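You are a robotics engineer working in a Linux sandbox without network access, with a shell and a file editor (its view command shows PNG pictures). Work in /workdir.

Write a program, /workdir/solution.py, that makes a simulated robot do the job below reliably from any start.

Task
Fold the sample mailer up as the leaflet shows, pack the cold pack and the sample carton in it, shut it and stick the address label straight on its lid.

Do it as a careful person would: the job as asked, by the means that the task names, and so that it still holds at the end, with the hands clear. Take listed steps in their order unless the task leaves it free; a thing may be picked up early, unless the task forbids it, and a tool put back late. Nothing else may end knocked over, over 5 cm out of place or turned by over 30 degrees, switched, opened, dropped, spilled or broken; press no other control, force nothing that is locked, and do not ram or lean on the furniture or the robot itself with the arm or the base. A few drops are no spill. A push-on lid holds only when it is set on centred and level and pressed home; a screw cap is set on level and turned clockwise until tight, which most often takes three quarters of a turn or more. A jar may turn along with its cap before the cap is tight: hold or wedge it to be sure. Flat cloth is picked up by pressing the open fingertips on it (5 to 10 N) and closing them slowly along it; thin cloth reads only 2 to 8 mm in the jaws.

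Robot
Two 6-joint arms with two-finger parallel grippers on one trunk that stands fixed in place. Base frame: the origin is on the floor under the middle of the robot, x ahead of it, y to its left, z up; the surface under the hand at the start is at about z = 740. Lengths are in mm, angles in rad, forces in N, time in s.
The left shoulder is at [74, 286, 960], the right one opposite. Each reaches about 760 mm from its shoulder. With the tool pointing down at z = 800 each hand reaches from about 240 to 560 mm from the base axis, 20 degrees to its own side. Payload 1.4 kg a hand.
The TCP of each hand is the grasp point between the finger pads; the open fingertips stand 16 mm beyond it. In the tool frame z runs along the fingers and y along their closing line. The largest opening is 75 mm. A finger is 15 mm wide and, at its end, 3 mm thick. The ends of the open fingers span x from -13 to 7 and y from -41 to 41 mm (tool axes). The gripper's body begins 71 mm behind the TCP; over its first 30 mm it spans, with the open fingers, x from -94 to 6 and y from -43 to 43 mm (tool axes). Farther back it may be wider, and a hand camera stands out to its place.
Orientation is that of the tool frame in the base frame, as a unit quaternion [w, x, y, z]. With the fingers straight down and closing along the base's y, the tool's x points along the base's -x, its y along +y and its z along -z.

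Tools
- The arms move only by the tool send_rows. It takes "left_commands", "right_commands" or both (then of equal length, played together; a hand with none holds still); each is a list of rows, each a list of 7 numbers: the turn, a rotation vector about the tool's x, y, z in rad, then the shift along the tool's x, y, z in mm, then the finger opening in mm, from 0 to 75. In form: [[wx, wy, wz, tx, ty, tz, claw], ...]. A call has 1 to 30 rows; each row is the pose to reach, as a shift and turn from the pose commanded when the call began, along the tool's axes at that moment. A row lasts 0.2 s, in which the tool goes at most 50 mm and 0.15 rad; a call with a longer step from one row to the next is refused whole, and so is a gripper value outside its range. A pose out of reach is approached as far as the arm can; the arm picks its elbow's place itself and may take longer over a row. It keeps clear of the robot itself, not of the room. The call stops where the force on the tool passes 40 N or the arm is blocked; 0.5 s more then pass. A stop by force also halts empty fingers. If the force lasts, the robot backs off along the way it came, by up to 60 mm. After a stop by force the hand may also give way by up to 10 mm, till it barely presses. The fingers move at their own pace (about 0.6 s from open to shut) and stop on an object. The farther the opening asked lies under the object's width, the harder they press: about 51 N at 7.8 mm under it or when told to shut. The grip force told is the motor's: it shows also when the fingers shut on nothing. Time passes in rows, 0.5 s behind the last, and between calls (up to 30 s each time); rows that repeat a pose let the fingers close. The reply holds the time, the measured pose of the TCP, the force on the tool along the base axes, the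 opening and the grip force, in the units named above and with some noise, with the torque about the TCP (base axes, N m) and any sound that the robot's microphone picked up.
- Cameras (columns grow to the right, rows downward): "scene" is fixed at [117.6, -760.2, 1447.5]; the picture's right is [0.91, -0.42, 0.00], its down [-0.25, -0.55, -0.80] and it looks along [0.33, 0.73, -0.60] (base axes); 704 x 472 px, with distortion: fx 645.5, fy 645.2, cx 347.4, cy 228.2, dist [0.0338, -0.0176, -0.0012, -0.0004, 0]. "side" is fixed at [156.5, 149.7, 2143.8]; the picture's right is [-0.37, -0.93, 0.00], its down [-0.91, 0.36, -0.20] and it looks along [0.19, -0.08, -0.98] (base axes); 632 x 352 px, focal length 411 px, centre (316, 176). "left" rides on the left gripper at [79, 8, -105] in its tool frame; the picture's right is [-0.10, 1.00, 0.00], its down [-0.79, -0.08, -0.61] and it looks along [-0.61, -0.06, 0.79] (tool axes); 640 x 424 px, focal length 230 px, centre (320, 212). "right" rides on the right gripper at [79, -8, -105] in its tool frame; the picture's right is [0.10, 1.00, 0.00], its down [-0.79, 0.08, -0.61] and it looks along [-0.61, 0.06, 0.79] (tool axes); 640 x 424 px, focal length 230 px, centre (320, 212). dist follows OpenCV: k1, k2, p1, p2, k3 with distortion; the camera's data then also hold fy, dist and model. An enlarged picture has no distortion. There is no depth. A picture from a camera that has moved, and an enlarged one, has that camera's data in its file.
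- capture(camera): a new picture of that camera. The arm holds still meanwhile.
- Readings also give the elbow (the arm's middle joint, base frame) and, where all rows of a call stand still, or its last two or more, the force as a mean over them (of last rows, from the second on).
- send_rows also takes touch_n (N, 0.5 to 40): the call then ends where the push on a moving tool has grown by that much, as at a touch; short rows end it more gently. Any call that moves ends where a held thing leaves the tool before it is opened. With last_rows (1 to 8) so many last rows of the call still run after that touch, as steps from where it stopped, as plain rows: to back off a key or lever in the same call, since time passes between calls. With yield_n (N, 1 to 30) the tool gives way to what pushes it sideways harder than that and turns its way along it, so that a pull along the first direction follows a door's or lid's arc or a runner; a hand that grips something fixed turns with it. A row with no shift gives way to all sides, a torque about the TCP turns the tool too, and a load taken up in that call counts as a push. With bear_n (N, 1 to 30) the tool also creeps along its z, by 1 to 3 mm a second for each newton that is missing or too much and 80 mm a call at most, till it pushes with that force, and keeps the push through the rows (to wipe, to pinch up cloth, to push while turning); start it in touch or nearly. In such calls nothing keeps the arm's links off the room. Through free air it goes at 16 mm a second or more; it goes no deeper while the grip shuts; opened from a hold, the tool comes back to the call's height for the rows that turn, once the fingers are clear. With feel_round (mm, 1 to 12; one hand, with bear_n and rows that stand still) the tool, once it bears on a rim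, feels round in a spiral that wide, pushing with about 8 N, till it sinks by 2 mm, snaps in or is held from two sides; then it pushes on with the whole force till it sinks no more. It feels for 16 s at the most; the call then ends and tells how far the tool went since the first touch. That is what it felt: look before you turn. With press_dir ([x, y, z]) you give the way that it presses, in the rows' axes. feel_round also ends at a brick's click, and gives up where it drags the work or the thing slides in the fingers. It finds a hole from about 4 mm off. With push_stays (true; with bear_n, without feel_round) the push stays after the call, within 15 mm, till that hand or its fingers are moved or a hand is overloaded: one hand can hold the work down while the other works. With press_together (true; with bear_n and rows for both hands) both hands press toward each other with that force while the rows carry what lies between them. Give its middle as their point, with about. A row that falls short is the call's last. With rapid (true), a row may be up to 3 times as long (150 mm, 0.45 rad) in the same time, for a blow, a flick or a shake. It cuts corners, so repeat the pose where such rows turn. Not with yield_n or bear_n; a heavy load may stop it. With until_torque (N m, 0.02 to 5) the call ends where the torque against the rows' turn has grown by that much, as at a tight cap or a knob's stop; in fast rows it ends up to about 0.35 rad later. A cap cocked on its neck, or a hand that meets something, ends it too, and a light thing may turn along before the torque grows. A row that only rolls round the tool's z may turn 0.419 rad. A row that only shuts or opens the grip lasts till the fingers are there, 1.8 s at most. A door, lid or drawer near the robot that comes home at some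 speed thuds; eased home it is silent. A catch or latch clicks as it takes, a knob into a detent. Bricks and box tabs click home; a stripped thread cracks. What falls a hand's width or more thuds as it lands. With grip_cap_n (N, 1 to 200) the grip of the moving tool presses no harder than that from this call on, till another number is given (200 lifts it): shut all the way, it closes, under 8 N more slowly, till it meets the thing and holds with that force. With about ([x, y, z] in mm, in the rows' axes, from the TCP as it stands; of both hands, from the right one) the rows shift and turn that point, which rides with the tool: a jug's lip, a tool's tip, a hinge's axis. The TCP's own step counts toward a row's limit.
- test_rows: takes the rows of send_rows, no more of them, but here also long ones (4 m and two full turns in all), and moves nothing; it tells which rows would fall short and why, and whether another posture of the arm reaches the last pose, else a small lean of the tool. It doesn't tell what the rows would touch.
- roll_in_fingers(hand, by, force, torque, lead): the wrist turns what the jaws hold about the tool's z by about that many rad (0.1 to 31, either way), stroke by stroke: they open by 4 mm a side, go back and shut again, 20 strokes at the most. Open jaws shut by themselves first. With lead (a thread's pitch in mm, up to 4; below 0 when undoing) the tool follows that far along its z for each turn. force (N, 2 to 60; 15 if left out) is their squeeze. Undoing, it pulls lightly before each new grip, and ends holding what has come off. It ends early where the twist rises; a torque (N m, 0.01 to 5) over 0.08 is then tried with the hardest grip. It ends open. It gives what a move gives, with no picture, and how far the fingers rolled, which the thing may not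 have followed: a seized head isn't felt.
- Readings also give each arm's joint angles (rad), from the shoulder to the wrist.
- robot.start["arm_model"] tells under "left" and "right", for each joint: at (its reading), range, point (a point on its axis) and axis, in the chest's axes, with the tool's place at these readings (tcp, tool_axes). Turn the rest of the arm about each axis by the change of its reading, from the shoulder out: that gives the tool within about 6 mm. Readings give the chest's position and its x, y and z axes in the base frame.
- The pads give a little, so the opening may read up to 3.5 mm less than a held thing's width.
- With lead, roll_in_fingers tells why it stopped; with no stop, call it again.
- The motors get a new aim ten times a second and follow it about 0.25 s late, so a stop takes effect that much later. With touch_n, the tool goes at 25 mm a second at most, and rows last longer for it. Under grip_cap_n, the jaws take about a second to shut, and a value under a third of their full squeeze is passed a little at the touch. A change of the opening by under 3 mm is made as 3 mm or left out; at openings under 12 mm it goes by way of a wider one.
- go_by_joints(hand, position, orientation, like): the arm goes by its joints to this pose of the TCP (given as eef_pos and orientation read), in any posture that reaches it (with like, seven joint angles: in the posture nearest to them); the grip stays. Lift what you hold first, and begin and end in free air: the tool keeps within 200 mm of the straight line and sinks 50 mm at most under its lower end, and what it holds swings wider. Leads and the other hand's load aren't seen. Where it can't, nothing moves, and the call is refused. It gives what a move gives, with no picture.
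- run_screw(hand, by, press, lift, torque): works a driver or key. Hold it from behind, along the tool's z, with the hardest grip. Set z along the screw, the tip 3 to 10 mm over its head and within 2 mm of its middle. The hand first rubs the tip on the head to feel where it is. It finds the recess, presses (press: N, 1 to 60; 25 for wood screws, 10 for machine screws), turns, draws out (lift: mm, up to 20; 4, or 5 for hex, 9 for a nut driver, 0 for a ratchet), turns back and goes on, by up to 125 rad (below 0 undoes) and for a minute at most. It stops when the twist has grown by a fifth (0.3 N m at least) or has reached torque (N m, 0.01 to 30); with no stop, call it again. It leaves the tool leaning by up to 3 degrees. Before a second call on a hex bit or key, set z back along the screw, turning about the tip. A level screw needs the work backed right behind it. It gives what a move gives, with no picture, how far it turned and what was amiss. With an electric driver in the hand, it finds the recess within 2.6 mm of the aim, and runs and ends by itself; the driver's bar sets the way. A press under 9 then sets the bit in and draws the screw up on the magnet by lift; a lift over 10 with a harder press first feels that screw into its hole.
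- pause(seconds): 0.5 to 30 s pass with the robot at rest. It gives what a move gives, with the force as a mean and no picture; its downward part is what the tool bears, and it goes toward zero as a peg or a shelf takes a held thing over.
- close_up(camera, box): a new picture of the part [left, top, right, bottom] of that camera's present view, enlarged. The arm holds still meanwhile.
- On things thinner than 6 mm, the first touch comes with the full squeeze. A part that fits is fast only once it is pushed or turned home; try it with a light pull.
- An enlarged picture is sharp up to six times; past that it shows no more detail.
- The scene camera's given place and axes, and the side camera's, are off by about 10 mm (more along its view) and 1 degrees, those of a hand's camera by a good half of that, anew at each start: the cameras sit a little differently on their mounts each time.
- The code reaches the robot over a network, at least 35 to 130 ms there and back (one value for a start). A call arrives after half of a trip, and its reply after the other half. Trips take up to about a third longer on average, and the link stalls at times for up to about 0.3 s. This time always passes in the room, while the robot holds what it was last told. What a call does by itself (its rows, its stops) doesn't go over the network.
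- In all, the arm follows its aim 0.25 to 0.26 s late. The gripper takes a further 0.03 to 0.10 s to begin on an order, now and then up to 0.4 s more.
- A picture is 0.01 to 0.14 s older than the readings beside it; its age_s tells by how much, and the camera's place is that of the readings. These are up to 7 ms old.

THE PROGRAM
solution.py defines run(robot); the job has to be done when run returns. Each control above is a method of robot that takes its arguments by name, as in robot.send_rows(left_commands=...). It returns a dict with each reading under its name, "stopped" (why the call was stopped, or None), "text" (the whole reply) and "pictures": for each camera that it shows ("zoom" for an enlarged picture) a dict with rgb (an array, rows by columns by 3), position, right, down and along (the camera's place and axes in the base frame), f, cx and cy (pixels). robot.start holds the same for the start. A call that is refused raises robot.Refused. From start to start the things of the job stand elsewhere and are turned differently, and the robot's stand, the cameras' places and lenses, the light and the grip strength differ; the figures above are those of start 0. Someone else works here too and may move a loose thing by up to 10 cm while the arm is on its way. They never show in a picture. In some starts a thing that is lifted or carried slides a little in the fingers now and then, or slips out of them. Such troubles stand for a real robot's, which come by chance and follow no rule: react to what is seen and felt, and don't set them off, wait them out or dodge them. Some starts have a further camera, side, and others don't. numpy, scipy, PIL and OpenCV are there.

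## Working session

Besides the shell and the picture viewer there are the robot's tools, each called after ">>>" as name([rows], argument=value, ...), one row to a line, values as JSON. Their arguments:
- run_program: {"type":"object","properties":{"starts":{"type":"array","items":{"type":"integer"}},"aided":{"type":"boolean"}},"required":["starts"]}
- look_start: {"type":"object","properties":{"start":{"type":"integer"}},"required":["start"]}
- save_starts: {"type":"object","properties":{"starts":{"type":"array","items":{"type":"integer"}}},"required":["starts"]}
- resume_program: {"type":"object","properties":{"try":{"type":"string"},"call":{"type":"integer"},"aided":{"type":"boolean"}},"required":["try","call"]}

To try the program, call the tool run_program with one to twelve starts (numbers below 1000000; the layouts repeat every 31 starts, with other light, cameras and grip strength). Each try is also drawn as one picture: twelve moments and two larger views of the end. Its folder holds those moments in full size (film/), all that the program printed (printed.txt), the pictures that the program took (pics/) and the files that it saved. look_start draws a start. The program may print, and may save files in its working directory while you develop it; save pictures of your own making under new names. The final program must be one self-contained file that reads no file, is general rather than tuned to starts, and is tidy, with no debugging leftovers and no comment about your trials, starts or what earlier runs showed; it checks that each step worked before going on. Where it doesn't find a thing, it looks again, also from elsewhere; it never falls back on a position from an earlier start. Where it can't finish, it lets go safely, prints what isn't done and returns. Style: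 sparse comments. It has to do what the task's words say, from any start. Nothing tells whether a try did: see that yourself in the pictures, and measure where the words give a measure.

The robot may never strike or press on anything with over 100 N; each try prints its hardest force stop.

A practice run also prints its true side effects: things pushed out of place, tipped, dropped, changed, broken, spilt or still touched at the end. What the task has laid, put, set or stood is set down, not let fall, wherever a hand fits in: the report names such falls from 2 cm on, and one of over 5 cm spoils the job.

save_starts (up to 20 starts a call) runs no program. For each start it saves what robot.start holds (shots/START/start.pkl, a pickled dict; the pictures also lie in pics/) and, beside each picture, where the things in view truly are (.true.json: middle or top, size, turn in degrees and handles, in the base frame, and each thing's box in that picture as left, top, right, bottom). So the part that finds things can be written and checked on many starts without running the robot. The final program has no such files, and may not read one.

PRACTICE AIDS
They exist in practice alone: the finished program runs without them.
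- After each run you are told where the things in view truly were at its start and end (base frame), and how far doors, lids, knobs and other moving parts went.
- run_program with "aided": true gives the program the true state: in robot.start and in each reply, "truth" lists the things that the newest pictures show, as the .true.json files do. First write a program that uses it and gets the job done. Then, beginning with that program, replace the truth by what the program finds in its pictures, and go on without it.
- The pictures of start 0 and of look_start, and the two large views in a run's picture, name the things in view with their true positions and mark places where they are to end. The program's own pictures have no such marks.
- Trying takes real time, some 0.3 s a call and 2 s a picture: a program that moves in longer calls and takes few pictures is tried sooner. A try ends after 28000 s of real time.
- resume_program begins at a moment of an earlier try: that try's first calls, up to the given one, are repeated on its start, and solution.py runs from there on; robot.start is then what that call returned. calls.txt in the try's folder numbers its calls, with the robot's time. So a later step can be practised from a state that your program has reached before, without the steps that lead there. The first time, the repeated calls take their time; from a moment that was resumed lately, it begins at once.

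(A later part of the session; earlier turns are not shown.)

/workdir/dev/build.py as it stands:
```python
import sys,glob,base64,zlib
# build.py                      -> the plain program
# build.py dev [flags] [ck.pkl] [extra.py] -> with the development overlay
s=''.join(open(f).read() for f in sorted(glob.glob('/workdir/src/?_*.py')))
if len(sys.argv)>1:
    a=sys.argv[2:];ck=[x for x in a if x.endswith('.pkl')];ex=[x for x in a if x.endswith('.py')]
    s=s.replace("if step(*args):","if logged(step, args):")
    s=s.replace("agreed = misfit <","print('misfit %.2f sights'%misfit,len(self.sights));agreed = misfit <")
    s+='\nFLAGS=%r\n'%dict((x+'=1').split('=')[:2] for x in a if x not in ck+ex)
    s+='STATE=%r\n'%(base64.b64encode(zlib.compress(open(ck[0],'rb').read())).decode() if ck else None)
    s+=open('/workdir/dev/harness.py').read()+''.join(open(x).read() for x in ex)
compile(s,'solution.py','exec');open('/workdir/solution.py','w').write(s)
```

```bash
cd /workdir && cat src/m_run.py src/l_label.py
```

```text
# ---------------------------------------------------------------- the job

STEPS = [
    ("finding the things", survey_room),
    ("choosing where to work", choose_sites),
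    ("laying the blank out", place_blank),
    ("raising the front and back walls", raise_walls),
    ("folding the ears in", fold_ears),
    ("rolling the side walls in", roll_sides),
    ("packing", pack_goods),
    ("folding the lid's flaps", fold_flaps),
    ("shutting the lid", shut_lid),
    ("sticking the label on", stick_label),
]


def withdraw(b):
    """Lets go of what the hands hold and takes them clear."""
    if b.rig.arms["left"].claw == 0 and b.gap("left") > 40:
        put_down(b)
    for hand in HANDS:
        if b.rig.arms[hand].force.any() or b.pinches(hand):
            b.let_go(hand, 40, 60)
    for hand in HANDS:
        b.travel(hand, park(hand), 75)


def run(robot):
    b, todo = Bench(robot), list(STEPS)
    try:
        while todo:
            todo[0][1](b)
            todo.pop(0)
    except (Trouble, robot.Refused) as trouble:
        print(f"Stopped: {trouble}. Not done: {'; '.join(name for name, _ in todo)}.")
    try:
        withdraw(b)
    except (Trouble, robot.Refused) as trouble:
        print(f"The hands are not parked: {trouble}.")


# ---------------------------------------------------------------- the label

LABEL_PLACE = shift(15, 0, 65.5)
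# Edges of the label, by the heading toward them, with the slopes at which it can be set down on each.
EDGES = {90: (24, 30, 36), 0: (15, 20, 25), 180: (15, 20, 25)}


def label_grip(heading, roll, slope=0):
    """The hand's pose in the frame of the label: at the middle of its free edge or, from the side, at a corner."""
    c = np.cos(np.radians(heading))
    corner = (14 * c - 45 * np.sign(c), -10 - 9 * c * c if c * roll > 0 else -13, 0)
    return tool(corner if abs(c) > 0.4 else (0, -10, 0), heading, 90 - slope, roll)


def edge_middle(edge, inset=0):
    return rz(edge)[:, 0] * (45 - inset, 22 - inset, 0)


def tilted_label(edge, slope, height=0):
    """The label's pose in the mailer's frame, with this edge over its place on the lid."""
    return raised(LABEL_PLACE, height) @ about(edge_middle(edge), rot(np.radians(slope) * np.cross(UP, rz(edge)[:, 0])))


def bedded(edge, slope, grip):
    """The hand's pose, a little open, once it has let the label down as far as the lower finger goes."""
    T = tilted_label(edge, slope) @ shift(0, 0, 6) @ grip
    low = tilted_label(edge, 5) @ grip
    return shift(*(low - tilted_label(edge, slope) @ grip)[:2, 3], LABEL_PLACE[2, 3] + 1 - tf(T, hull(12)[:24])[:, 2].min()) @ T


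def comfort(easy):
    return min(0.5, easy, 3 * easy - 0.4) + 0.1 * easy


def takings(b):
    """The best ways to take the label, with the fingers as level as they can be: rating, hand, heading, roll, slope."""
    solids, options = [TABLETOP] + b.room.solids(), []
    for hand in HANDS:
        for roll, headings in ((90, range(25, 181, 5)), (-90, range(-5, 156, 5))):
            for heading in headings:
                poses = {slope: b.things[LABEL] @ label_grip(heading, roll, slope) for slope in range(3, 34, 3)}
                rating, slope = best((comfort(ease(hand, [T, backed(T, 30)], solids, hull(30, 80))) - slope / 40, slope)
                                     for slope, T in poses.items())
                options.append((rating, hand, heading, roll, slope))
    return sorted(options, reverse=True)[:30]


def plan_label(b, M, ways):
    """How easily the label goes to the lid at M; the way to take it, the edge to set down and the slope for that."""
    solids, options = [TABLETOP] + b.room.solids() + mailer_solids(M, b.angles), []
    for taking, hand, heading, roll, slope in ways:
        grip = label_grip(heading, roll)
        for edge in (edge for edge in EDGES if abs(edge - heading) < 65):
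            for tilt in EDGES[edge]:
                above, low = M @ tilted_label(edge, tilt, 25) @ grip, M @ bedded(edge, tilt, grip)
                easy = min(ease(hand, [above, low], solids, hull(12, 80)), distances(tf(low, hull(12, 24)), solids) / 3)
                options.append((taking + comfort(easy) - (above - low)[2, 3] / 150, (hand, heading, roll, slope), edge, tilt))
    return best(options)


def pushed_on(M, hand, length):
    """Where the shut mailer gets when the hand pushes its own end of the front wall on by this length."""
    return M @ shift(0, length, 0) @ about((-62 * SIDE[hand], -60, 0), rz(-0.3 * length * SIDE[hand]))


def turn_mailer(b, ways):
    """Turns the shut mailer toward the hand that is to lay the label, if that makes it easier; tells whether it has."""
    options = [(plan_label(b, b.M, ways)[0] + 0.15, None, 0)]
    for hand in HANDS:
        for pushes in ((30,), (60,), (60, 30), (60, 60)):
            M = functools.reduce(lambda M, length: pushed_on(M, hand, length), pushes, b.M)
            if distances(mailer_points(M, b.angles), b.room.solids()) > 25:
                options.append((plan_label(b, M, ways)[0] - sum(pushes) / 600, hand, pushes[0]))
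    _, hand, length = best(options)
    if hand:
        start = tool((-62, -82, 35), 0, 35)
        b.approach(hand, 0, raised(start, 55), to(start, 10))
        b.do(hand, [to(shift(0, 18 + length, 0) @ start, 5, (0, 1, 0), hold=1), to(start, 12), to(raised(start, 55), 20)])
        b.M = pushed_on(b.M, hand, length)
        b.look(HANDS)
    return hand is not None


def peel_label(b, hand, heading, roll, slope):
    T = b.things[LABEL] @ label_grip(heading, roll, slope)
    b.travel(other(hand), park(other(hand)))
    b.travel(hand, backed(T, 32), 30)
    b.rig.settle(hand, 2)
    b.rig.follow(hand, [to(T, 6, hold=1)], free=True)
    b.rig.settle(hand, 1.5)
    b.rig.follow(hand, [to(claw=14, hold=2), to(claw=0, hold=5)])
    b.rig.follow(hand, [to(raised(T, 10), 2), to(raised(backed(T, 15), 45), 6)])


def label_seen(b, hand, expected):
    """The label's pose in the frame of the one expected, as this hand's camera sees it, else None."""
    for headings in ((15, 0, 30, 45), (-30, -15, -45)):
        b.lookout(hand, headings)
        seen = sight_near(b, hand, LABEL, expected)
        if seen is not None:
            return flat(*(inv(expected) @ seen)[:2, 3], wrap(yaw_of(inv(expected) @ seen), 180), 0)
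    return None


def bring_label(b, hand, grip, above):
    """Carries the label to this pose over the lid; gives the grip as the other hand's camera shows it."""
    for _ in range(3):
        if b.carry(hand, b.M @ above @ grip, tf(inv(grip), corners_of(LABEL))) and b.lies_still():
            break
        b.rig.follow(hand, [to(raised(b.rig.arms[hand].goal, 30), 12)], free=True)
        b.look([other(hand)])
    end = np.sign(grip[0, 3])
    droop = about((25 * end, 0, 0), ry(-9 * end))
    off = label_seen(b, other(hand), b.rig.tip(hand) @ inv(grip) @ droop)
    return grip if off is None else inv(off) @ grip


def press_label(b, hand, point, edge, claw):
    """Sets the fingertips down on the label at this point of the mailer's frame, side by side along that edge."""
    poses = [b.M @ tool(point, edge + flip, tilt) for tilt in (0, 12, -12, 24, -24, 36) for flip in (0, 180)]
    solids = b.solids(hand)
    T = best((min(0.7, ease(hand, [T, raised(T, 40)], solids, hull(claw, 40))) - k / 100, T) for k, T in enumerate(poses))[1]
    b.travel(hand, raised(T, 35), claw)
    b.rig.follow(hand, [to(raised(T, 9), 8, hold=1)], free=True)
    b.rig.settle(hand, 2)
    b.rig.follow(hand, [to(T, 2), to(force=-4 * UP, hold=1), to(force=-8 * UP, hold=2)])


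def lay_label(b, hand, grip, edge, tilt):
    """Sets the label down on its edge, where the other hand pins it while the fingers let it down and draw out."""
    touching, helper = tilted_label(edge, tilt), other(hand)
    b.rig.follow(hand, [to(b.M @ raised(touching, 17) @ grip, 4, hold=1)], free=True)
    b.rig.settle(hand, 1.5)
    b.rig.follow(hand, [to(b.M @ touching @ grip, 2, hold=1)])
    pin, low = tf(touching, edge_middle(edge, 8)), b.M @ bedded(edge, tilt, grip)
    press_label(b, helper, pin, edge, 44 if edge == 90 else 20)
    away = unit((low[:3, 3] - tf(b.M, pin)) * (1, 1, 0))
    b.rig.follow(hand, [to(b.M @ touching @ shift(0, 0, 6) @ grip, 3, claw=12, hold=3), to(low, 2, hold=1),
                        to(shift(*30 * away) @ low, 2, hold=1), to(shift(*36 * away + 40 * UP) @ low, 8)])
    b.lift_off(helper)
    b.travel(hand, park(hand))
    for y, claw in ((0, 0), (-12, 64), (12, 64)):
        press_label(b, helper, tf(LABEL_PLACE, (0, y, 0.5)), 90, claw)
        b.lift_off(helper)


@insisting("the label did not come onto the lid")
def stick_label(b):
    for last in (False, False, True):
        find(b, LABEL)
        ways = takings(b)
        if last or not turn_mailer(b, ways):
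            break
    _, (hand, heading, roll, slope), edge, tilt = plan_label(b, b.M, ways)
    peel_label(b, hand, heading, roll, slope)
    grip = bring_label(b, hand, label_grip(heading, roll), tilted_label(edge, tilt, 32))
    lay_label(b, hand, grip, edge, tilt)
    b.look(HANDS)
    for hand in HANDS:
        off = label_seen(b, hand, b.M @ LABEL_PLACE)
        if off is not None:
            if abs(yaw_of(off)) > 6:
                raise Trouble("the label does not lie straight on the lid")
            return True
    return False
```

```bash
cd /workdir && cp -r src tmp/src_097 && python dev/build.py dev keep quiet lab && (nohup python dev/t_sites.py > tmp/sites_097.txt 2>&1 &) ; sleep 1; echo ok
```

```text
ok
```

>>> run_program(starts=[13,1,9,20], aided=true)

```text
start 13: the program ran to its end; ended at 1335 s after 745 calls; force stops 0; side effects: none; picture: runs/097_start13/film.png
truly, at the start (base frame, mm): sample mailer middle [442.0, 144.0, 741.0], turned -107.0 degrees; cold pack middle [609.0, 322.0, 749.0], turned -132.0 degrees; sample mailer inside top [446.0, 142.0, 743.0], turned -107.0 degrees; sample carton middle [422.0, 481.0, 749.0], turned 92.0 degrees; address label middle [547.0, -182.0, 816.0], turned -103.0 degrees; sample mailer left front ear middle [390.0, 276.0, 741.0], turned to -0.0 degrees (shut 90.0, open 0.0); sample mailer left outer wall middle [478.0, 258.0, 741.0], turned to -0.0 degrees (shut 90.0, open 0.0); sample mailer right inner wall middle [386.0, -37.0, 741.0], turned to 0.0 degrees (shut 90.0, open 0.0); sample mailer front wall middle [356.0, 171.0, 741.0], turned to 0.0 degrees (shut 90.0, open 0.0); sample mailer right front ear middle [324.0, 64.0, 741.0], turned to -0.0 degrees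 (shut 90.0, open 0.0); sample mailer left wall top middle [489.0, 291.0, 741.0], turned to 0.0 degrees (shut 90.0, open 0.0); sample mailer right wall top middle [396.0, -4.0, 741.0], turned to 0.0 degrees (shut 90.0, open 0.0); sample mailer left inner wall middle [499.0, 324.0, 741.0], turned to 0.0 degrees (shut 90.0, open 0.0); sample mailer right outer wall middle [407.0, 29.0, 741.0], turned to -0.0 degrees (shut 90.0, open 0.0); sample mailer left back ear middle [561.0, 223.0, 741.0], turned to 0.0 degrees (shut 90.0, open 0.0); sample mailer right back ear middle [494.0, 11.0, 741.0], turned to 0.0 degrees (shut 90.0, open 0.0)
truly, at the end (base frame, mm): sample mailer middle [386.0, 137.0, 741.0], turned -129.0 degrees; cold pack middle [358.0, 99.0, 752.0], turned 147.0 degrees; sample mailer inside top [389.0, 135.0, 743.0], turned -129.0 degrees; sample carton middle [399.0, 160.0, 752.0], turned -29.0 degrees; address label middle [547.0, -182.0, 816.0], turned -103.0 degrees; sample mailer left front ear middle [415.0, 224.0, 772.0], turned to 89.5 degrees (shut 90.0, open 0.0); sample mailer front wall middle [341.0, 175.0, 773.0], turned to 89.6 degrees (shut 90.0, open 0.0); sample mailer left wall top middle [440.0, 203.0, 805.0], turned to 89.0 degrees (shut 90.0, open 0.0); sample mailer left outer wall middle [443.0, 206.0, 773.0], turned to 89.6 degrees (shut 90.0, open 0.0); sample mailer left lid wing middle [458.0, 175.0, 861.0], turned to 96.1 degrees (shut 90.0, open 0.0); sample mailer left inner wall middle [438.0, 200.0, 774.0], turned to 90.3 degrees (shut 90.0, open 0.0); sample mailer tuck flap middle [406.0, 121.0, 928.0], turned to 67.7 degrees (shut 90.0, open 0.0); sample mailer left back ear middle [465.0, 183.0, 771.0], turned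 to 89.5 degrees (shut 90.0, open 0.0); sample mailer right front ear middle [307.0, 92.0, 772.0], turned to 89.5 degrees (shut 90.0, open 0.0); sample mailer lid middle [429.0, 102.0, 862.0], turned to 1.6 degrees (shut 90.0, open 0.0); sample mailer right wall top middle [332.0, 71.0, 805.0], turned to 90.4 degrees (shut 90.0, open 0.0)
truly, parts that move: sample mailer left front ear turns from 90 (shut) to 0 (open) degrees: -0 at the start, -0 to 172 on the way, 89.5 at the end; sample mailer left outer wall turns from 90 (shut) to 0 (open) degrees: -0 at the start, -7.6 to 90.7 on the way, 89.6 at the end; sample mailer right inner wall turns from 90 (shut) to 0 (open) degrees: 0 at the start, 0 to 110.4 on the way, 88.9 at the end; sample mailer front wall turns from 90 (shut) to 0 (open) degrees: 0 at the start, 0 to 90.6 on the way, 89.6 at the end; sample mailer right front ear turns from 90 (shut) to 0 (open) degrees: -0 at the start, -0 to 172 on the way, 89.5 at the end; sample mailer left wall top turns from 90 (shut) to 0 (open) degrees: 0 at the start, 0 to 90.6 on the way, 89 at the end; sample mailer right wall top turns from 90 (shut) to 0 (open) degrees: 0 at the start, -0.3 to 99.5 on the way, 90.4 at the end; sample mailer left inner wall turns from 90 (shut) to 0 (open) degrees: 0 at the start, 0 to 112.6 on the way, 90.3 at the end
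[211] stop in take_front<pull_to_site stopped in row 5 (left hand): the held thing left the tool; the commanded pose is now the measured one
[276] stop in take_front<raise_walls stopped in row 5 (left hand): the held thing left the tool; the commanded pose is now the measured one
[356] miss fold_ear_left_back something is in the left hand's way
[617] failed fold_flaps gaps 59.8 60.0 FW90 BW90 LID4 TK68 LFE90 LBE90 LO90 LT90 LI90 LW93 RFE90 RBE90 RO90 RT90 RI90 RW2
[679] failed fold_flaps gaps 60.0 60.0 FW90 BW90 LID3 TK67 LFE90 LBE90 LO90 LT90 LI90 LW94 RFE90 RBE90 RO90 RT90 RI90 RW6
[741] failed fold_flaps gaps 60.0 60.0 FW89 BW90 LID3 TK66 LFE90 LBE90 LO90 LT90 LI90 LW94 RFE90 RBE90 RO90 RT90 RI90 RW8
ENDED in 7 folding the lid's flaps: Trouble("the lid's flaps do not stay in") calls 745 pics 278 1955s

start 1: the program ran to its end; ended at 875 s after 454 calls; force stops 0; side effects: none; picture: runs/097_start1/film.png
truly, at the start (base frame, mm): sample mailer middle [504.0, 105.0, 741.0], turned -164.0 degrees; cold pack middle [574.0, 336.0, 749.0], turned -133.0 degrees; sample mailer inside top [505.0, 102.0, 743.0], turned -164.0 degrees; sample carton middle [437.0, 335.0, 749.0], turned -13.0 degrees; address label middle [543.0, -312.0, 816.0], turned -119.0 degrees; sample mailer right inner wall middle [322.0, 54.0, 741.0], turned to 0.0 degrees (shut 90.0, open 0.0); sample mailer right wall top middle [355.0, 64.0, 741.0], turned to 0.0 degrees (shut 90.0, open 0.0); sample mailer right back ear middle [421.0, -10.0, 741.0], turned to 0.0 degrees (shut 90.0, open 0.0); sample mailer right outer wall middle [388.0, 73.0, 741.0], turned to -0.0 degrees (shut 90.0, open 0.0); sample mailer right lid wing middle [456.0, -95.0, 741.0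], turned to 0.0 degrees (shut 90.0, open 0.0); sample mailer right front ear middle [373.0, 161.0, 741.0], turned to -0.0 degrees (shut 90.0, open 0.0); sample mailer back wall middle [528.0, 18.0, 741.0], turned to -0.0 degrees (shut 90.0, open 0.0); sample mailer lid middle [552.0, -67.0, 741.0], turned to -0.0 degrees (shut 90.0, open 0.0); sample mailer tuck flap middle [575.0, -149.0, 741.0], turned to -0.0 degrees (shut 90.0, open 0.0); sample mailer front wall middle [479.0, 192.0, 741.0], turned to 0.0 degrees (shut 90.0, open 0.0); sample mailer left lid wing middle [649.0, -41.0, 741.0], turned to 0.0 degrees (shut 90.0, open 0.0)
truly, at the end (base frame, mm): sample mailer middle [433.0, 26.0, 741.0], turned -90.0 degrees; cold pack middle [594.0, 439.0, 749.0], turned -123.0 degrees; sample mailer inside top [437.0, 26.0, 743.0], turned -90.0 degrees; sample carton middle [445.0, 416.0, 749.0], turned -2.0 degrees; address label middle [543.0, -312.0, 816.0], turned -119.0 degrees; sample mailer left wall top middle [434.0, 164.0, 785.0], turned to 39.2 degrees (shut 90.0, open 0.0); sample mailer left inner wall middle [433.0, 139.0, 805.0], turned to 68.6 degrees (shut 90.0, open 0.0); sample mailer right inner wall middle [432.0, -163.0, 742.0], turned to 0.2 degrees (shut 90.0, open 0.0); sample mailer left front ear middle [377.0, 111.0, 781.0], turned to 91.8 degrees (shut 90.0, open 0.0); label feeder middle [597.0, -341.0, 777.0], turned -119.0 degrees; sample mailer left outer wall middle [433.0, 139.0, 762.0], turned to 39.3 degrees (shut 90.0, open 0.0)
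truly, parts that move: sample mailer right inner wall turns from 90 (shut) to 0 (open) degrees: 0 at the start, 0 to 0.3 on the way, 0.2 at the end; sample mailer right wall top turns from 90 (shut) to 0 (open) degrees: 0 at the start, -0.3 to 0.4 on the way, -0.2 at the end; sample mailer right back ear turns from 90 (shut) to 0 (open) degrees: 0 at the start, -31.8 to 172 on the way, 89.4 at the end; sample mailer right outer wall turns from 90 (shut) to 0 (open) degrees: -0 at the start, -0 to 7.2 on the way, 0.2 at the end; sample mailer right lid wing turns from 90 (shut) to 0 (open) degrees: 0 at the start, 0 to 0.9 on the way, 0.8 at the end; sample mailer right front ear turns from 90 (shut) to 0 (open) degrees: -0 at the start, -0 to 172 on the way, 95.4 at the end; sample mailer back wall turns from 90 (shut) to 0 (open) degrees: -0 at the start, -2.9 to 149 on the way, 87 at the end; sample mailer lid turns from 90 (shut) to 0 (open) degrees: -0 at the start, -0.2 to 0.6 on the way, -0.1 at the end
[426] failed roll_side_left gaps 60.5 2.6 FW91 BW83 LFE90 LBE90 LO51 LT42 LI68 RFE94 RBE88
[434] miss stand_back_left something is in the left hand's way
[442] miss stand_back_left something is in the left hand's way
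[450] miss stand_back_left something is in the left hand's way
ENDED in 5 rolling the side walls in: Trouble('the back wall leans out too far') calls 454 pics 138 1211s

start 9: the program ran to its end; ended at 1360 s after 731 calls; force stops 2, the hardest at 49 N; side effects: parcel label is still touched; picture: runs/097_start9/film.png
truly, at the start (base frame, mm): sample mailer middle [426.0, 170.0, 741.0], turned 2.0 degrees; cold pack middle [593.0, 321.0, 749.0], turned 45.0 degrees; sample mailer inside top [426.0, 174.0, 743.0], turned 2.0 degrees; sample carton middle [472.0, 583.0, 749.0], turned 51.0 degrees; address label middle [582.0, -142.0, 816.0], turned -130.0 degrees; sample mailer left lid wing middle [318.0, 346.0, 741.0], turned to 0.0 degrees (shut 90.0, open 0.0); sample mailer left front ear middle [319.0, 76.0, 741.0], turned to -0.0 degrees (shut 90.0, open 0.0); sample mailer left back ear middle [311.0, 255.0, 741.0], turned to 0.0 degrees (shut 90.0, open 0.0); sample mailer lid middle [418.0, 349.0, 741.0], turned to -0.0 degrees (shut 90.0, open 0.0); sample mailer back wall middle [422.0, 261.0, 741.0], turned to -0.0 degrees (shut 90.0, open 0.0); sample mailer left outer wall middle [306.0, 165.0, 741.0], turned to -0.0 degrees (shut 90.0, open 0.0); sample mailer left wall top middle [271.0, 164.0, 741.0], turned to -0.0 degrees (shut 90.0, open 0.0); sample mailer front wall middle [430.0, 80.0, 741.0], turned to 0.0 degrees (shut 90.0, open 0.0); sample mailer left inner wall middle [237.0, 162.0, 741.0], turned to -0.0 degrees (shut 90.0, open 0.0); sample mailer tuck flap middle [415.0, 435.0, 741.0], turned to -0.0 degrees (shut 90.0, open 0.0); sample mailer right lid wing middle [519.0, 354.0, 741.0], turned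 to 0.0 degrees (shut 90.0, open 0.0)
truly, at the end (base frame, mm): sample mailer middle [392.0, 133.0, 741.0], turned -84.0 degrees; cold pack middle [401.0, 91.0, 752.0], turned 9.0 degrees; sample mailer inside top [396.0, 134.0, 743.0], turned -84.0 degrees; sample carton middle [387.0, 158.0, 752.0], turned 11.0 degrees; address label middle [272.0, 434.0, 892.0], turned 39.0 degrees; sample mailer left wall top middle [383.0, 218.0, 804.0], turned to 90.6 degrees (shut 90.0, open 0.0); sample mailer left front ear middle [350.0, 214.0, 772.0], turned to 89.5 degrees (shut 90.0, open 0.0); sample mailer left outer wall middle [382.0, 221.0, 773.0], turned to 89.6 degrees (shut 90.0, open 0.0); sample mailer left inner wall middle [383.0, 214.0, 773.0], turned to 88.7 degrees (shut 90.0, open 0.0); sample mailer left lid wing middle [385.0, 208.0, 779.0], turned to 94.5 degrees (shut 90.0, open 0.0); sample mailer left back ear middle [415.0, 221.0, 771.0], turned to 89.5 degrees (shut 90.0, open 0.0); sample mailer lid middle [393.0, 133.0, 802.0], turned to 91.5 degrees (shut 90.0, open 0.0); sample mailer front wall middle [333.0, 126.0, 773.0], turned to 89.3 degrees (shut 90.0, open 0.0); sample mailer tuck flap middle [337.0, 127.0, 772.0], turned to 88.1 degrees (shut 90.0, open 0.0); sample mailer back wall middle [451.0, 140.0, 773.0], turned to 90.8 degrees (shut 90.0, open 0.0)
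truly, parts that move: sample mailer left lid wing turns from 90 (shut) to 0 (open) degrees: 0 at the start, 0 to 160.4 on the way, 94.5 at the end; sample mailer left front ear turns from 90 (shut) to 0 (open) degrees: -0 at the start, -0 to 169.3 on the way, 89.5 at the end; sample mailer left back ear turns from 90 (shut) to 0 (open) degrees: 0 at the start, -30.7 to 172 on the way, 89.5 at the end; sample mailer lid turns from 90 (shut) to 0 (open) degrees: -0 at the start, -3.2 to 91.5 on the way, 91.5 at the end; sample mailer back wall turns from 90 (shut) to 0 (open) degrees: -0 at the start, -0.9 to 148.7 on the way, 90.8 at the end; sample mailer left outer wall turns from 90 (shut) to 0 (open) degrees: -0 at the start, -5.7 to 90.6 on the way, 89.6 at the end; sample mailer left wall top turns from 90 (shut) to 0 (open) degrees: -0 at the start, -0 to 91.8 on the way, 90.6 at the end; sample mailer front wall turns from 90 (shut) to 0 (open) degrees: 0 at the start, 0 to 90.7 on the way, 89.3 at the end
[572] failed fold_flaps gaps 60.0 59.7 FW90 BW90 LID3 TK69 LFE90 LBE90 LO90 LT90 LI90 LW93 RFE90 RBE90 RO90 RT90 RI90 RW10
[713] press_label ['right hand : row 4 (row 4: the arm would meet the other arm; short by 5.0 mm and 0.0 rad)']
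[715] lay_label ['left hand : row 1 (row 1: the arm would meet the other arm; short by 4.0 mm and 0.017 rad)']
[717] lay_label ['right hand : row 1 (row 1: the arm would meet the other arm; short by 25.0 mm and 0.07 rad)']
[720] lay_label ['left hand : row 6 (row 6: the arm would meet the other arm; short by 25.0 mm and 0.035 rad)']
[722] stop in lay_label<stick_label stopped in row 15 (left hand): the force on the tool passed its limit at 44 N (the readings are from after the
[726] stop in withdraw<run stopped in row 6 (left hand): the force on the tool passed its limit at 49 N (the readings are from after the 
[727] withdraw ['the left forearm leant on something, up to 16 N']
ENDED in 9 sticking the label on: Trouble('the left hand was stopped on its way') calls 731 pics 250 1842s

start 20: the program ran to its end; ended at 1326 s after 729 calls; force stops 0; side effects: none; picture: runs/097_start20/film.png
truly, at the start (base frame, mm): sample mailer middle [343.0, 57.0, 741.0], turned -73.0 degrees; cold pack middle [351.0, 457.0, 749.0], turned -21.0 degrees; sample mailer inside top [347.0, 58.0, 743.0], turned -73.0 degrees; sample carton middle [505.0, 362.0, 749.0], turned -180.0 degrees; address label middle [302.0, -342.0, 816.0], turned -54.0 degrees; label feeder middle [352.0, -306.0, 777.0], turned -54.0 degrees; sample mailer left wall top middle [297.0, 205.0, 741.0], turned to 0.0 degrees (shut 90.0, open 0.0); sample mailer left inner wall middle [287.0, 237.0, 741.0], turned to 0.0 degrees (shut 90.0, open 0.0); sample mailer left outer wall middle [308.0, 171.0, 741.0], turned to -0.0 degrees (shut 90.0, open 0.0); sample mailer left back ear middle [395.0, 189.0, 741.0], turned to 0.0 degrees (shut 90.0, open 0.0); sample mailer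 left front ear middle [225.0, 136.0, 741.0], turned to -0.0 degrees (shut 90.0, open 0.0); sample mailer left lid wing middle [485.0, 206.0, 741.0], turned to 0.0 degrees (shut 90.0, open 0.0); sample mailer back wall middle [430.0, 84.0, 741.0], turned to -0.0 degrees (shut 90.0, open 0.0); sample mailer front wall middle [257.0, 30.0, 741.0], turned to 0.0 degrees (shut 90.0, open 0.0); sample mailer lid middle [515.0, 110.0, 741.0], turned to -0.0 degrees (shut 90.0, open 0.0); sample mailer right back ear middle [461.0, -23.0, 741.0], turned to 0.0 degrees (shut 90.0, open 0.0)
truly, at the end (base frame, mm): sample mailer middle [337.0, 107.0, 741.0], turned -114.0 degrees; cold pack middle [322.0, 64.0, 752.0], turned -16.0 degrees; sample mailer inside top [341.0, 105.0, 743.0], turned -114.0 degrees; sample carton middle [346.0, 128.0, 752.0], turned 168.0 degrees; address label middle [302.0, -342.0, 816.0], turned -54.0 degrees; label feeder middle [352.0, -306.0, 777.0], turned -54.0 degrees; sample mailer left front ear middle [343.0, 198.0, 771.0], turned to 89.5 degrees (shut 90.0, open 0.0); sample mailer left wall top middle [372.0, 184.0, 805.0], turned to 88.9 degrees (shut 90.0, open 0.0); sample mailer left lid wing middle [397.0, 162.0, 861.0], turned to 95.3 degrees (shut 90.0, open 0.0); sample mailer left outer wall middle [374.0, 188.0, 773.0], turned to 89.6 degrees (shut 90.0, open 0.0); sample mailer left inner wall middle [371.0, 181.0, 774.0], turned to 90.5 degrees (shut 90.0, open 0.0); sample mailer front wall middle [284.0, 131.0, 773.0], turned to 90.5 degrees (shut 90.0, open 0.0); sample mailer left back ear middle [402.0, 171.0, 771.0], turned to 89.5 degrees (shut 90.0, open 0.0); sample mailer tuck flap middle [361.0, 96.0, 928.0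], turned to 67.4 degrees (shut 90.0, open 0.0); sample mailer lid middle [388.0, 84.0, 862.0], turned to 1.6 degrees (shut 90.0, open 0.0)
truly, parts that move: sample mailer left wall top turns from 90 (shut) to 0 (open) degrees: 0 at the start, 0 to 90.4 on the way, 88.9 at the end; sample mailer left inner wall turns from 90 (shut) to 0 (open) degrees: 0 at the start, 0 to 112.3 on the way, 90.5 at the end; sample mailer left outer wall turns from 90 (shut) to 0 (open) degrees: -0 at the start, -5.6 to 90.6 on the way, 89.6 at the end; sample mailer left back ear turns from 90 (shut) to 0 (open) degrees: 0 at the start, -32.5 to 172 on the way, 89.5 at the end; sample mailer left front ear turns from 90 (shut) to 0 (open) degrees: -0 at the start, -0 to 171.3 on the way, 89.5 at the end; sample mailer left lid wing turns from 90 (shut) to 0 (open) degrees: 0 at the start, 0 to 160.2 on the way, 95.3 at the end; sample mailer back wall turns from 90 (shut) to 0 (open) degrees: -0 at the start, -1 to 149.5 on the way, 91.2 at the end; sample mailer front wall turns from 90 (shut) to 0 (open) degrees: 0 at the start, 0 to 91.2 on the way, 90.5 at the end
[259] stop in take_front<raise_walls stopped in row 1 (left hand): the held thing left the tool; the commanded pose is now the measured one
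[261] stop in recover<take_front stopped in row 3 (left hand): the held thing left the tool; the commanded pose is now the measured one
[386] stop in roll_side<roll_sides stopped in row 6 (left hand): the held thing left the tool; the commanded pose is now the measured one
[601] failed fold_flaps gaps 60.0 60.0 FW90 BW90 LID3 TK68 LFE90 LBE90 LO90 LT90 LI90 LW90 RFE90 RBE90 RO90 RT90 RI90 RW9
[662] failed fold_flaps gaps 60.0 59.7 FW90 BW90 LID3 TK67 LFE90 LBE90 LO90 LT90 LI90 LW91 RFE90 RBE90 RO90 RT90 RI90 RW10
[725] failed fold_flaps gaps 60.0 60.0 FW90 BW90 LID3 TK66 LFE90 LBE90 LO90 LT90 LI90 LW90 RFE90 RBE90 RO90 RT90 RI90 RW10
ENDED in 7 folding the lid's flaps: Trouble("the lid's flaps do not stay in") calls 729 pics 267 1844s
```

```bash
cd /workdir && cat src/k_shut.py src/g_bench.py; cat tmp/sites_097.txt | tail -40
```

```text
# ---------------------------------------------------------------- shutting the lid

@insisting("the lid could not be gripped")
def hold_lid(b):
    grip = frame("lid", b.angles) @ inv(frame("lid", {"back": 90})) @ tool((-62, 59, 122), 0, 70)
    b.approach("right", 40, backed(grip, 95), to(grip, 12, hold=1))
    b.do("right", [to(claw=0, hold=4)])
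    held = b.pinches("right")
    if not held:
        b.let_go("right", 40, 95)
    b.look(["left"], "lid")
    return held


def flap_leg(b, crease, angle):
    """The leg that brings a flap of the lid to this angle with one finger, the other one behind the lid."""
    model = crease.replace("right", "left")
    angles, gap = {**b.angles, model: angle}, np.interp(angle, (80, 115, 140, 172), (75, 52, 38, 8))
    x, y, tilt, lever = (-48, 278.8, 64, 42) if crease == "tuck" else (-114.7, 174, 70, 38)
    T = tool(spot(model, angles, x, y, 0), np.interp(angle, (40, 140), (20, 0)), tilt)
    T = T @ shift(0, gap / 2 + np.interp(angle, (0, 60, 120), (7, 3, 0)), 0)
    return to(T, 9, frame(model, angles)[:3, 2] * b.moment(crease, angle) / lever * np.interp(angle, (115, 140), (1, 0)), claw=gap)


FLAP_STAGES = (0, 20, 40, 60, 70, 80, 90, 102, 115, 128, 140)


def fold_flap(b, hand, crease):
    """Bends a flap toward the lid and keeps both between the fingers."""
    end = 122 if crease == "tuck" else 156
    start = flap_leg(b, crease, min(-28, b.angles[crease] - 20))[0]
    b.approach(hand, 75, backed(start, 50), to(start, 15))
    b.do(hand, [flap_leg(b, crease, k) for k in FLAP_STAGES if k < end - 5], braced=True)
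    T, _, push, claw, _ = flap_leg(b, crease, end)
    b.do(hand, [to(T, 5, push - UP, claw, hold=4)])
    b.angles[crease] = end


def release_flap(b, hand, crease):
    """Lets the flap spring back slowly, so that it keeps its set."""
    end, rest = b.angles[crease], 0.557 * b.angles[crease]
    legs = [flap_leg(b, crease, k) for k in FLAP_STAGES[::-1] if rest - 30 < k < end - 5]
    b.do(hand, [to(T, 6, claw=claw, hold=1) for T, _, _, claw, _ in legs] + [to(backed(legs[-1][0], 55), 20)])
    b.angles[crease] = rest


@insisting("the lid's flaps do not stay in")
def fold_flaps(b):
    """Folds the wings square. The tuck flap is left wider, for its spring is what keeps the lid shut."""
    fresh = b.angles["right wing"] < 35
    if fresh:
        hold_lid(b)
    else:
        fold_flap(b, "right", "right wing")
    if b.angles["tuck"] < 52:
        fold_flap(b, "left", "tuck")
        release_flap(b, "left", "tuck")
        b.look(["left"], "tuck", "lid")
    fold_flap(b, "left", "left wing")
    if fresh:
        b.let_go("right", 40, 95)
        b.look([])
        fold_flap(b, "right", "right wing")
    b.look([])
    for hand in HANDS:
        release_flap(b, hand, hand + " wing")
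    b.look(HANDS, "lid", "tuck", "left wing", "right wing")
    return min(b.angles["left wing"], b.angles["right wing"]) > 76 and b.angles["tuck"] > 50


def lower_lid(b):
    """Lowers the lid with its tuck flap pinched inward, so that this passes behind the front wall."""
    def normal(angle):
        return frame("lid", {"back": 90, "lid": angle})[:3, 2]

    def on_lid(angle, radius, gap, force, lean=0):
        T = tool(spot("lid", {"back": 90, "lid": angle}, -22, 122.2 + radius, 0), 0, 14, 0, lean)
        return to(T @ shift(0, -gap / 2, 0), 7, force * normal(angle), claw=gap)

    def astride(angle, tuck, force, more=0):
        angles = {"back": 90, "lid": angle, "tuck": tuck}
        span = spot("lid", angles, -22, 200, 0) - spot("tuck", angles, -22, 271, 0)
        return on_lid(angle, 77.8, min(75, np.linalg.norm(span) + more), force, np.degrees(np.arctan2(span[2], span[1])))

    def touch():
        _, y, z = tf(b.tip("left"), (0, b.gap("left") / 2, 0))
        return np.degrees(np.arctan2(59 - y, z - 65.5)), np.hypot(59 - y, z - 65.5)

    b.hold("right", tool((-84, -25, 66), 0, 62, 90), 12)
    start = on_lid(min(0, b.angles["lid"]) - 8, 100, 75, 0)[0]
    b.approach("left", 75, backed(start, 50), to(start, 12))
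    b.do("left", [on_lid(k, 100, 75, force) for k, force in ((0, 1), *((k, 2.5) for k in range(10, 71, 10)), (55, 1), (35, 0))], braced=True)
    rest = min(80, b.angles["tuck"])
    over = astride(42, rest, 0, 16)
    b.do("left", [to(backed(over[0], 25), 12, claw=over[3]), over], free=True)
    b.rig.settle("left")
    b.do("left", [astride(48, rest, 0.6, 8)], braced=True)
    b.do("left", [astride(48, k, 0.3) for k in (80, 95, 110, 122)] + [astride(48, 122, 0.3, -5)[:4] + (3,)], braced=True, grip_cap_n=10)
    if b.gap("left") > 42:
        b.do("left", [to(over[0], 6, claw=75), to(backed(over[0], 70), 12)], grip_cap_n=200)
        b.lift_off("right")
        return
    (angle, radius), grip = touch(), b.tip("left")
    b.do("left", [to(about((0, 59, 64.5), rx(k - angle)) @ grip, 6, 4 * (k - 40) / radius * normal(k)) for k in np.linspace(angle, 70, 4)], braced=True)
    (angle, radius), lean = touch(), np.degrees(np.arcsin(b.tip("left")[2, 1]))
    b.do("left", [on_lid(angle, radius, b.gap("left") + 8, 2.2, lean - 8), on_lid(angle + 1, radius, 52, 2.6, 12),
                  on_lid(angle + 3, radius, 70, 3, 4), on_lid(80, radius, 75, 4, 2)], braced=True, grip_cap_n=200)
    b.lift_off("right")
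    b.do("left", [on_lid(90, radius, 75, 6), to(force=-10 * UP, hold=2)])
    b.lift_off("left")
    b.angles.update({"lid": 88, "tuck": 90})


@insisting("the lid does not shut", 5)
def shut_lid(b):
    if b.angles["lid"] < 68:
        lower_lid(b)
        b.look(HANDS, "lid", "tuck")
    if b.angles["lid"] < 68:
        return False
    home = b.hold("left", tool((-10, -42, 66), 0, 14), 16) > -1.5
    b.lift_off("left")
    b.angles.update({"lid": 91 if home else 82, "tuck": 89})
    b.look(HANDS)
    return home


# ---------------------------------------------------------------- working on the mailer

# N mm a degree that the creases take while they spring.
STIFF = {"front": 5.5, "back": 5.5, "lid": 4.7, "tuck": 4.4, "ear": 1.7, "outer": 3.5, "top": 3.5, "inner": 3.5, "wing": 3.2}
FINGER = np.array([(x, s * (3 + 0.2 * d), -d) for d in range(0, 50, 2) for s in (-1, 1) for x in (7, 0, -8 - 0.2 * d)], float)


def insisting(failure, tries=3):
    """Makes a step that tells whether it has worked be repeated until it has."""
    def wrap_step(step):
        @functools.wraps(step)
        def repeated(*args):
            for _ in range(tries):
                with contextlib.suppress(Miss):
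                    if step(*args):
                        return
            raise Trouble(failure)
        return repeated
    return wrap_step


def other(hand):
    return HANDS[hand == "left"]


def hinged(y, angle):
    return about((0, y, 0), rx(angle))


def against(panel, angles, x, y, *attitude):
    """The pose in which the shut fingers touch the panel's outer face at this place."""
    T = tool(spot(panel, angles, x, y, 0), *attitude)
    F = frame(panel, angles)
    points, outline = tf(inv(F) @ T, FINGER), PANELS[panel][3].astype(np.float32)
    depth = max([z for x, y, z in points if cv2.pointPolygonTest(outline, (x, y), False) >= 0], default=0)
    return shift(*(-depth * F[:3, 2])) @ T


class Bench:
    """Moves given in the mailer's frame for the left hand; the right hand makes their mirror image."""

    def __init__(self, robot):
        self.rig, self.room = Rig(robot), Room()
        self.M, self.angles = None, dict.fromkeys(CREASES, 0.0)
        self.survey, self.things = Survey(self.rig), {}
        self.stages, self.sites, self.swept, self.stage = None, None, None, 0
        self.watching, self.pull, self.fetching = set(), 2.0, False

    def moment(self, crease, angle):
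        """What it takes to bend a crease this far from where it rests."""
        return STIFF[crease.split()[-1]] * max(0, min(angle - self.angles[crease], 0.443 * angle + 5))

    def bent(self, crease, angle):
        """Notes the set that a crease keeps after being bent this far."""
        self.angles[crease] = max(self.angles[crease], 0.557 * (angle - 9))

    def axes(self, hand):
        return self.M[:3, :3] * (SIDE[hand], 1, 1)

    def place(self, hand, T):
        return self.M @ for_hand(hand, T)

    def tip(self, hand):
        return for_hand(hand, inv(self.M) @ self.rig.tip(hand))

    def goal(self, hand):
        return for_hand(hand, inv(self.M) @ self.rig.arms[hand].goal)

    def gap(self, hand):
        return self.rig.arms[hand].gap

    def pinches(self, hand):
        """Whether the shut fingers have card between them."""
        return self.rig.arms[hand].claw == 0 and 1 < self.gap(hand) < 12

    def do(self, hand, legs, free=False, braced=False, **options):
        """Follows legs; when braced, the other hand pushes back as it holds the mailer."""
        legs = [(None if T is None else self.place(hand, T), step, self.axes(hand) @ force, claw, hold)
                for T, step, force, claw, hold in legs]
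        return self.rig.follow(hand, legs, free, other(hand) if braced else None, **options)

    def solids(self, hand, but=None):
        """All that this hand has to keep clear of."""
        return [TABLETOP] + self.room.solids(but) + mailer_solids(self.M, self.angles) + self.rig.arms[other(hand)].solids()

    def carry(self, hand, T, load=None, claw=None):
        """Takes the hand through free air to a pose given in the base frame; tells whether it has got there."""
        arm, idle, self.watching = self.rig.arms[hand], self.watching - {hand}, set()
        for watcher in idle:
            self.travel(watcher, park(watcher))
        if arm.astray:
            with contextlib.suppress(self.rig.robot.Refused):
                self.rig.jump(hand, arm.goal)
        arm.trim, gap = np.zeros(6), round(max(arm.gap, claw or 0))
        way = plan_way(hand, arm.goal, T, self.solids(hand), gap, load)
        done = self.rig.follow(hand, [to(P, 0, claw=claw) for P in way] + [to()], free=True)
        if abs(arm.command - arm.q).max() > 0.07:
            arm.goal, arm.astray, done = arm.true(), True, False
        return done

    def travel(self, hand, T, claw=None):
        there = max(apart(T, self.rig.arms[hand].goal)) < 0.01 and claw in (None, self.rig.arms[hand].claw)
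        if not (there or self.carry(hand, T, claw=claw) or self.carry(hand, T, claw=claw)):
            raise Trouble(f"the {hand} hand was stopped on its way")

    def held(self):
        return any(arm.force.any() or self.pinches(hand) for hand, arm in self.rig.arms.items())

    def lies_still(self):
        """Whether the cameras, as they now stand, show the mailer where it was."""
        M, _, share = fit_mailer(self.pictures(35), self.M, self.angles, ())
        distance, turn = apart(M, self.M)
        return share > 0.52 and distance < 5 and turn < 0.045

    def approach(self, hand, claw, start, *legs):
        """Travels to a pose in the mailer's frame, makes sure that the mailer is still there, and goes on in free air."""
        for last in (False, True):
            if not self.held():
                fetch(self, 35)
            self.travel(hand, self.place(hand, start), claw)
            if last or self.held() or self.lies_still():
                break
            self.look([hand])
        if not self.do(hand, legs, free=True) or apart(self.tip(hand), self.goal(hand))[0] > 12:
            self.do(hand, [to(leg[0], 12) for leg in legs[-2::-1] if leg[0] is not None] + [to(start, 15)])
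            self.look([hand])
            raise Miss(f"something is in the {hand} hand's way")

    def eased(self, hand):
        """Legs that take the push off."""
        return [to(force=self.axes(hand).T @ self.rig.arms[hand].force * 0.4), to()]

    def hold(self, hand, T, force):
        """Sets the shut fingers down at T and bears on it; where they slip off, they come down farther in."""
        self.lift_off(hand)
        for _ in range(3):
            with contextlib.suppress(Miss):
                self.approach(hand, 0, raised(T, 45), to(raised(T, 12), 20, hold=1))
                self.rig.settle(hand, 2)
                borne = self.do(hand, [to(T, 4), to(force=-force / 2 * UP), to(force=-force * UP, hold=1)])
                sunk = T[2, 3] - self.tip(hand)[2, 3]
                if borne and sunk < 18:
                    return sunk
                self.do(hand, [to(self.tip(hand)), to(raised(self.tip(hand), sunk + 30), 12)])
                T = shift(2.5, 0, 0) @ T
        raise Trouble("the mailer could not be held down")

    def lift_off(self, hand, height=30):
        if self.rig.arms[hand].force.any():
            self.do(hand, self.eased(hand) + [to(raised(self.goal(hand), height), 12)])

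    def let_go(self, hand, claw=30, distance=75):
        self.do(hand, self.eased(hand) + [to(claw=claw, hold=3), to(backed(self.goal(hand), distance), 12)], grip_cap_n=200)

    def sweep(self, hand, stages, step=5):
        """Follows stages of (pose, panel axes, push in those axes), adding what the push falls short."""
        extra = np.zeros(3)
        for stage in stages:
            self.do(hand, [to(T, step, R @ (push + extra)) for T, R, push in stage], braced=True)
            _, R, push = stage[-1]
            short = R.T @ self.axes(hand).T @ self.rig.shortfall(hand)
            extra = np.clip(extra + 0.8 * short, (-2, -2, -0.6 * push[2]), (2, 2, 2 + 0.6 * push[2]))

    def next_stage(self):
        self.stage += 1

    def off_site(self, within):
        distance, turn = apart(self.M, self.sites[self.stage])
        return max(distance, 180 * turn) > within

    def shove(self, hand, press=12):
        """Takes the mailer to its site with the hand that grips it; tells whether the hand still has it."""
        site = self.sites[self.stage]
        for _ in range(2):
            if self.off_site(9) and self.pinches(hand):
                self.travel(other(hand), park(other(hand)))
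                grip = pose(self.goal(hand)[:3, :3], self.tip(hand)[:3, 3])
                there = for_hand(hand, inv(self.M) @ site @ for_hand(hand, grip))
                self.do(hand, self.eased(hand) + [to(raised(grip, 5), 3), to(raised(there, 5), 7, hold=1)])
                self.M = site if self.pinches(hand) else between(self.M, site, 0.5)
                if self.pinches(hand):
                    self.rig.settle(hand, 2)
                    self.do(hand, [to(grip, 3, hold=1), to(force=-press * UP, hold=1)])
                    self.look([other(hand)])
        return self.pinches(hand)

    def move_on(self, hand, take, press=12):
        """Brings the mailer to the site of the next stage. Where it slips from the hand, it is taken anew."""
        self.next_stage()
        for _ in range(3):
            if self.shove(hand, press):
                return self.do(hand, [to(force=-press * UP, hold=1)])
            self.let_go(hand, 38)
            self.look(HANDS, "front")
            take(self, hand)
        raise Trouble("the mailer slips from the fingers")

    def lookout(self, hand, headings=(15, 30, 0, 45)):
        """Takes the hand to where its camera sees the mailer from the side and above."""
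        options = [(0.1, park(hand))]
        for k, heading in enumerate(headings):
            for back, height in ((105, 215), (140, 200), (70, 250), (200, 190)):
                T = self.place(hand, shift(0, 20, 0) @ pose(rz(heading)) @ tool((-back, 0, height), 0, 22))
                options.append((ease(hand, [T], self.solids(hand), hull(60)) - k / 30 - abs(back - 105) / 700, T))
        T, watching, self.watching = best(options)[1], self.watching, set()
        if apart(T, self.rig.arms[hand].goal)[0] > 30:
            self.carry(hand, T, claw=60)
        self.watching = watching | {hand}

    def pictures(self, room, loose=()):
        shapes = [mailer_points(self.M, angles) for angles in (self.angles, {**self.angles, **{c: 0 for c in loose if c == "lid"}})]
        points = np.vstack([np.vstack(shapes) + d for d in room * np.vstack([np.eye(3), -np.eye(3)[:2]])])
        return [view for view in (self.rig.zoom(name, points) for name in (*HANDS, *self.rig.mounts)) if view]

    def look(self, hands, *loose):
        """Finds the mailer's place and angles anew; the hands named are free to go and look.

        With no hand free, unclear pictures leave all as it was expected.
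        """
        for far, headings in ((False, (15, 30, 0, 45)), (True, (15, 30, 0, 45)), (True, (60, 75, 45))):
            for hand in hands:
                self.lookout(hand, headings)
            M, angles, share = fit_mailer(self.pictures(130 if far else 35, loose), self.M, self.angles, loose, far)
            if share > 0.52:
                self.M, self.angles = M, angles
            if share > 0.52 or not hands:
                return
        raise Trouble("the mailer does not lie as expected")


class StandIn:
    """A rig that moves nothing, on which all goes well, and which notes the poses asked of it."""

    def __init__(self):
        self.arms, self.poses, self.heard = {hand: Arm(hand) for hand in HANDS}, [], ""
        for hand, arm in self.arms.items():
            arm.goal = park(hand)

    def follow(self, hand, legs, *_, **__):
        arm = self.arms[hand]
        for T, _, force, claw, _ in legs:
            arm.goal, arm.claw = arm.goal if T is None else T, arm.claw if claw is None else claw
            arm.force, arm.gap, self.heard = force, max(arm.claw, CARD), "click"
            if not any(h == hand and max(apart(P, arm.goal) * vec(1, 100)) < 14 for h, P, _ in self.poses):
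                self.poses.append((hand, arm.goal, round(arm.claw)))
        return True

    def tip(self, hand):
        return self.arms[hand].goal

    def shortfall(self, hand):
        return np.zeros(3)

    def settle(self, *_):
        pass

    def wait(self, _):
        pass


class Rehearsal(Bench):
    """Goes through the folding without the robot, to learn the poses of each stage and the room that it takes."""

    def __init__(self, steps):
        self.rig, self.M, self.angles, self.stage = StandIn(), np.eye(4), dict.fromkeys(CREASES, 0.0), 0
        self.stages, self.fetching = [(self.rig.poses, mailer_points(self.M, self.angles))], False
        for step in steps:
            step(self)

    def next_stage(self):
        self.rig.poses = [(hand, arm.goal, round(arm.claw)) for hand, arm in self.rig.arms.items() if arm.force.any()]
        self.stages.append((self.rig.poses, mailer_points(self.M, self.angles)))

    def off_site(self, _):
        return False

    def shove(self, *_):
        return True

    def lies_still(self):
        return True

    def travel(self, hand, T, claw=None):
        self.rig.follow(hand, [to(T, claw=claw)])

    def lookout(self, *_):
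        pass

    def look(self, *_):
        pass
 0 |395 -20 -90 |= |395 70 -90 |410 30 -90 |= |380 70 -80
 1 |440 20 -83 |= |395 40 -90 |410 30 -90 |= |380 70 -80
 2 |395 -20 -90 |380 0 -90 |388 130 -90 |410 30 -90 |395 140 -90 |388 120 -77
 3 |440 20 -83 |= |425 30 -90 |410 30 -90 |410 90 -90 |380 90 -80
 4 |440 20 -83 |= |425 20 -90 |410 20 -90 |= |388 100 -77
 5 |388 30 -90 |= |350 190 -80 |410 30 -90 |= |365 40 -87
 6 |440 20 -83 |= |432 60 -90 |410 30 -90 |= |395 90 -77
 7 |425 100 -80 |402 120 -90 |372 190 -84 |425 130 -80 |365 210 -90 |372 160 -77
 8 |380 50 -90 |= |388 70 -90 |410 30 -90 |388 100 -90 |380 100 -80
 9 |425 100 -80 |= |380 180 -84 |425 130 -80 |425 130 -90 |380 140 -80
10 |395 -20 -90 |= |= |410 -20 -90 |395 0 -90 |380 70 -80
11 |425 100 -80 |410 70 -90 |350 170 -80 |410 30 -90 |= |365 40 -87
12 |395 0 -90 |380 -20 -90 |395 190 -87 |425 130 -80 |418 130 -94 |380 130 -87
13 |425 100 -80 |425 100 -86 |418 200 -90 |425 130 -80 |425 130 -90 |410 130 -87 E9
14 |395 -20 -90 |= |395 80 -90 |410 30 -90 |380 30 -90 |380 80 -80
15 |350 70 -90 B-4 r20,-88,15 M-7 |372 70 -90 |388 130 -90 |410 30 -90 |388 180 -90 |380 130 -80
16 |388 30 -90 |= |395 140 -90 |425 130 -80 |402 150 -90 |380 130 -80
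17 |395 -20 -90 |= |395 0 -90 |410 0 -90 |= |380 70 -80
18 |380 50 -90 |= |342 220 -80 |440 170 -74 |388 170 -90 |358 30 -90
19 |395 10 -90 |395 30 -90 |395 80 -90 |410 30 -90 |380 140 -90 |380 110 -80
20 |365 80 -87 B11 r20,-88,15 M5 |372 70 -90 |388 80 -90 |410 30 -90 |440 140 -86 |380 110 -80
21 |425 100 -80 |410 110 -89 |410 170 -90 |425 130 -80 |410 160 -100 |395 140 -74
22 |388 -60 -90 |= |388 70 -90 |418 60 -83 |418 60 -90 |380 80 -80
23 |395 10 -90 |395 20 -90 |395 90 -90 |410 30 -90 |395 150 -90 |380 110 -80
24 |395 -20 -90 |380 -10 -90 |388 110 -90 |410 30 -90 |365 60 -90 |380 100 -80
25 |395 -20 -90 |388 0 -90 |388 90 -90 |410 30 -90 |410 140 -90 |380 110 -80
26 |440 20 -83 |= |440 40 -91 |440 20 -86 |440 80 -90 |425 80 -80
27 |395 -20 -90 |= |395 150 -90 |425 130 -80 |425 130 -90 |380 110 -80
28 |365 -40 -87 B11 r20,-88,15 M5 |388 20 -83 |388 80 -90 |425 100 -80 |388 140 -90 |380 110 -80
29 |380 -90 -90 |= |388 60 -90 |410 30 -90 |= |380 70 -80
30 |395 -20 -90 |= |395 110 -90 |418 100 -83 |395 100 -90 |380 110 -80
```

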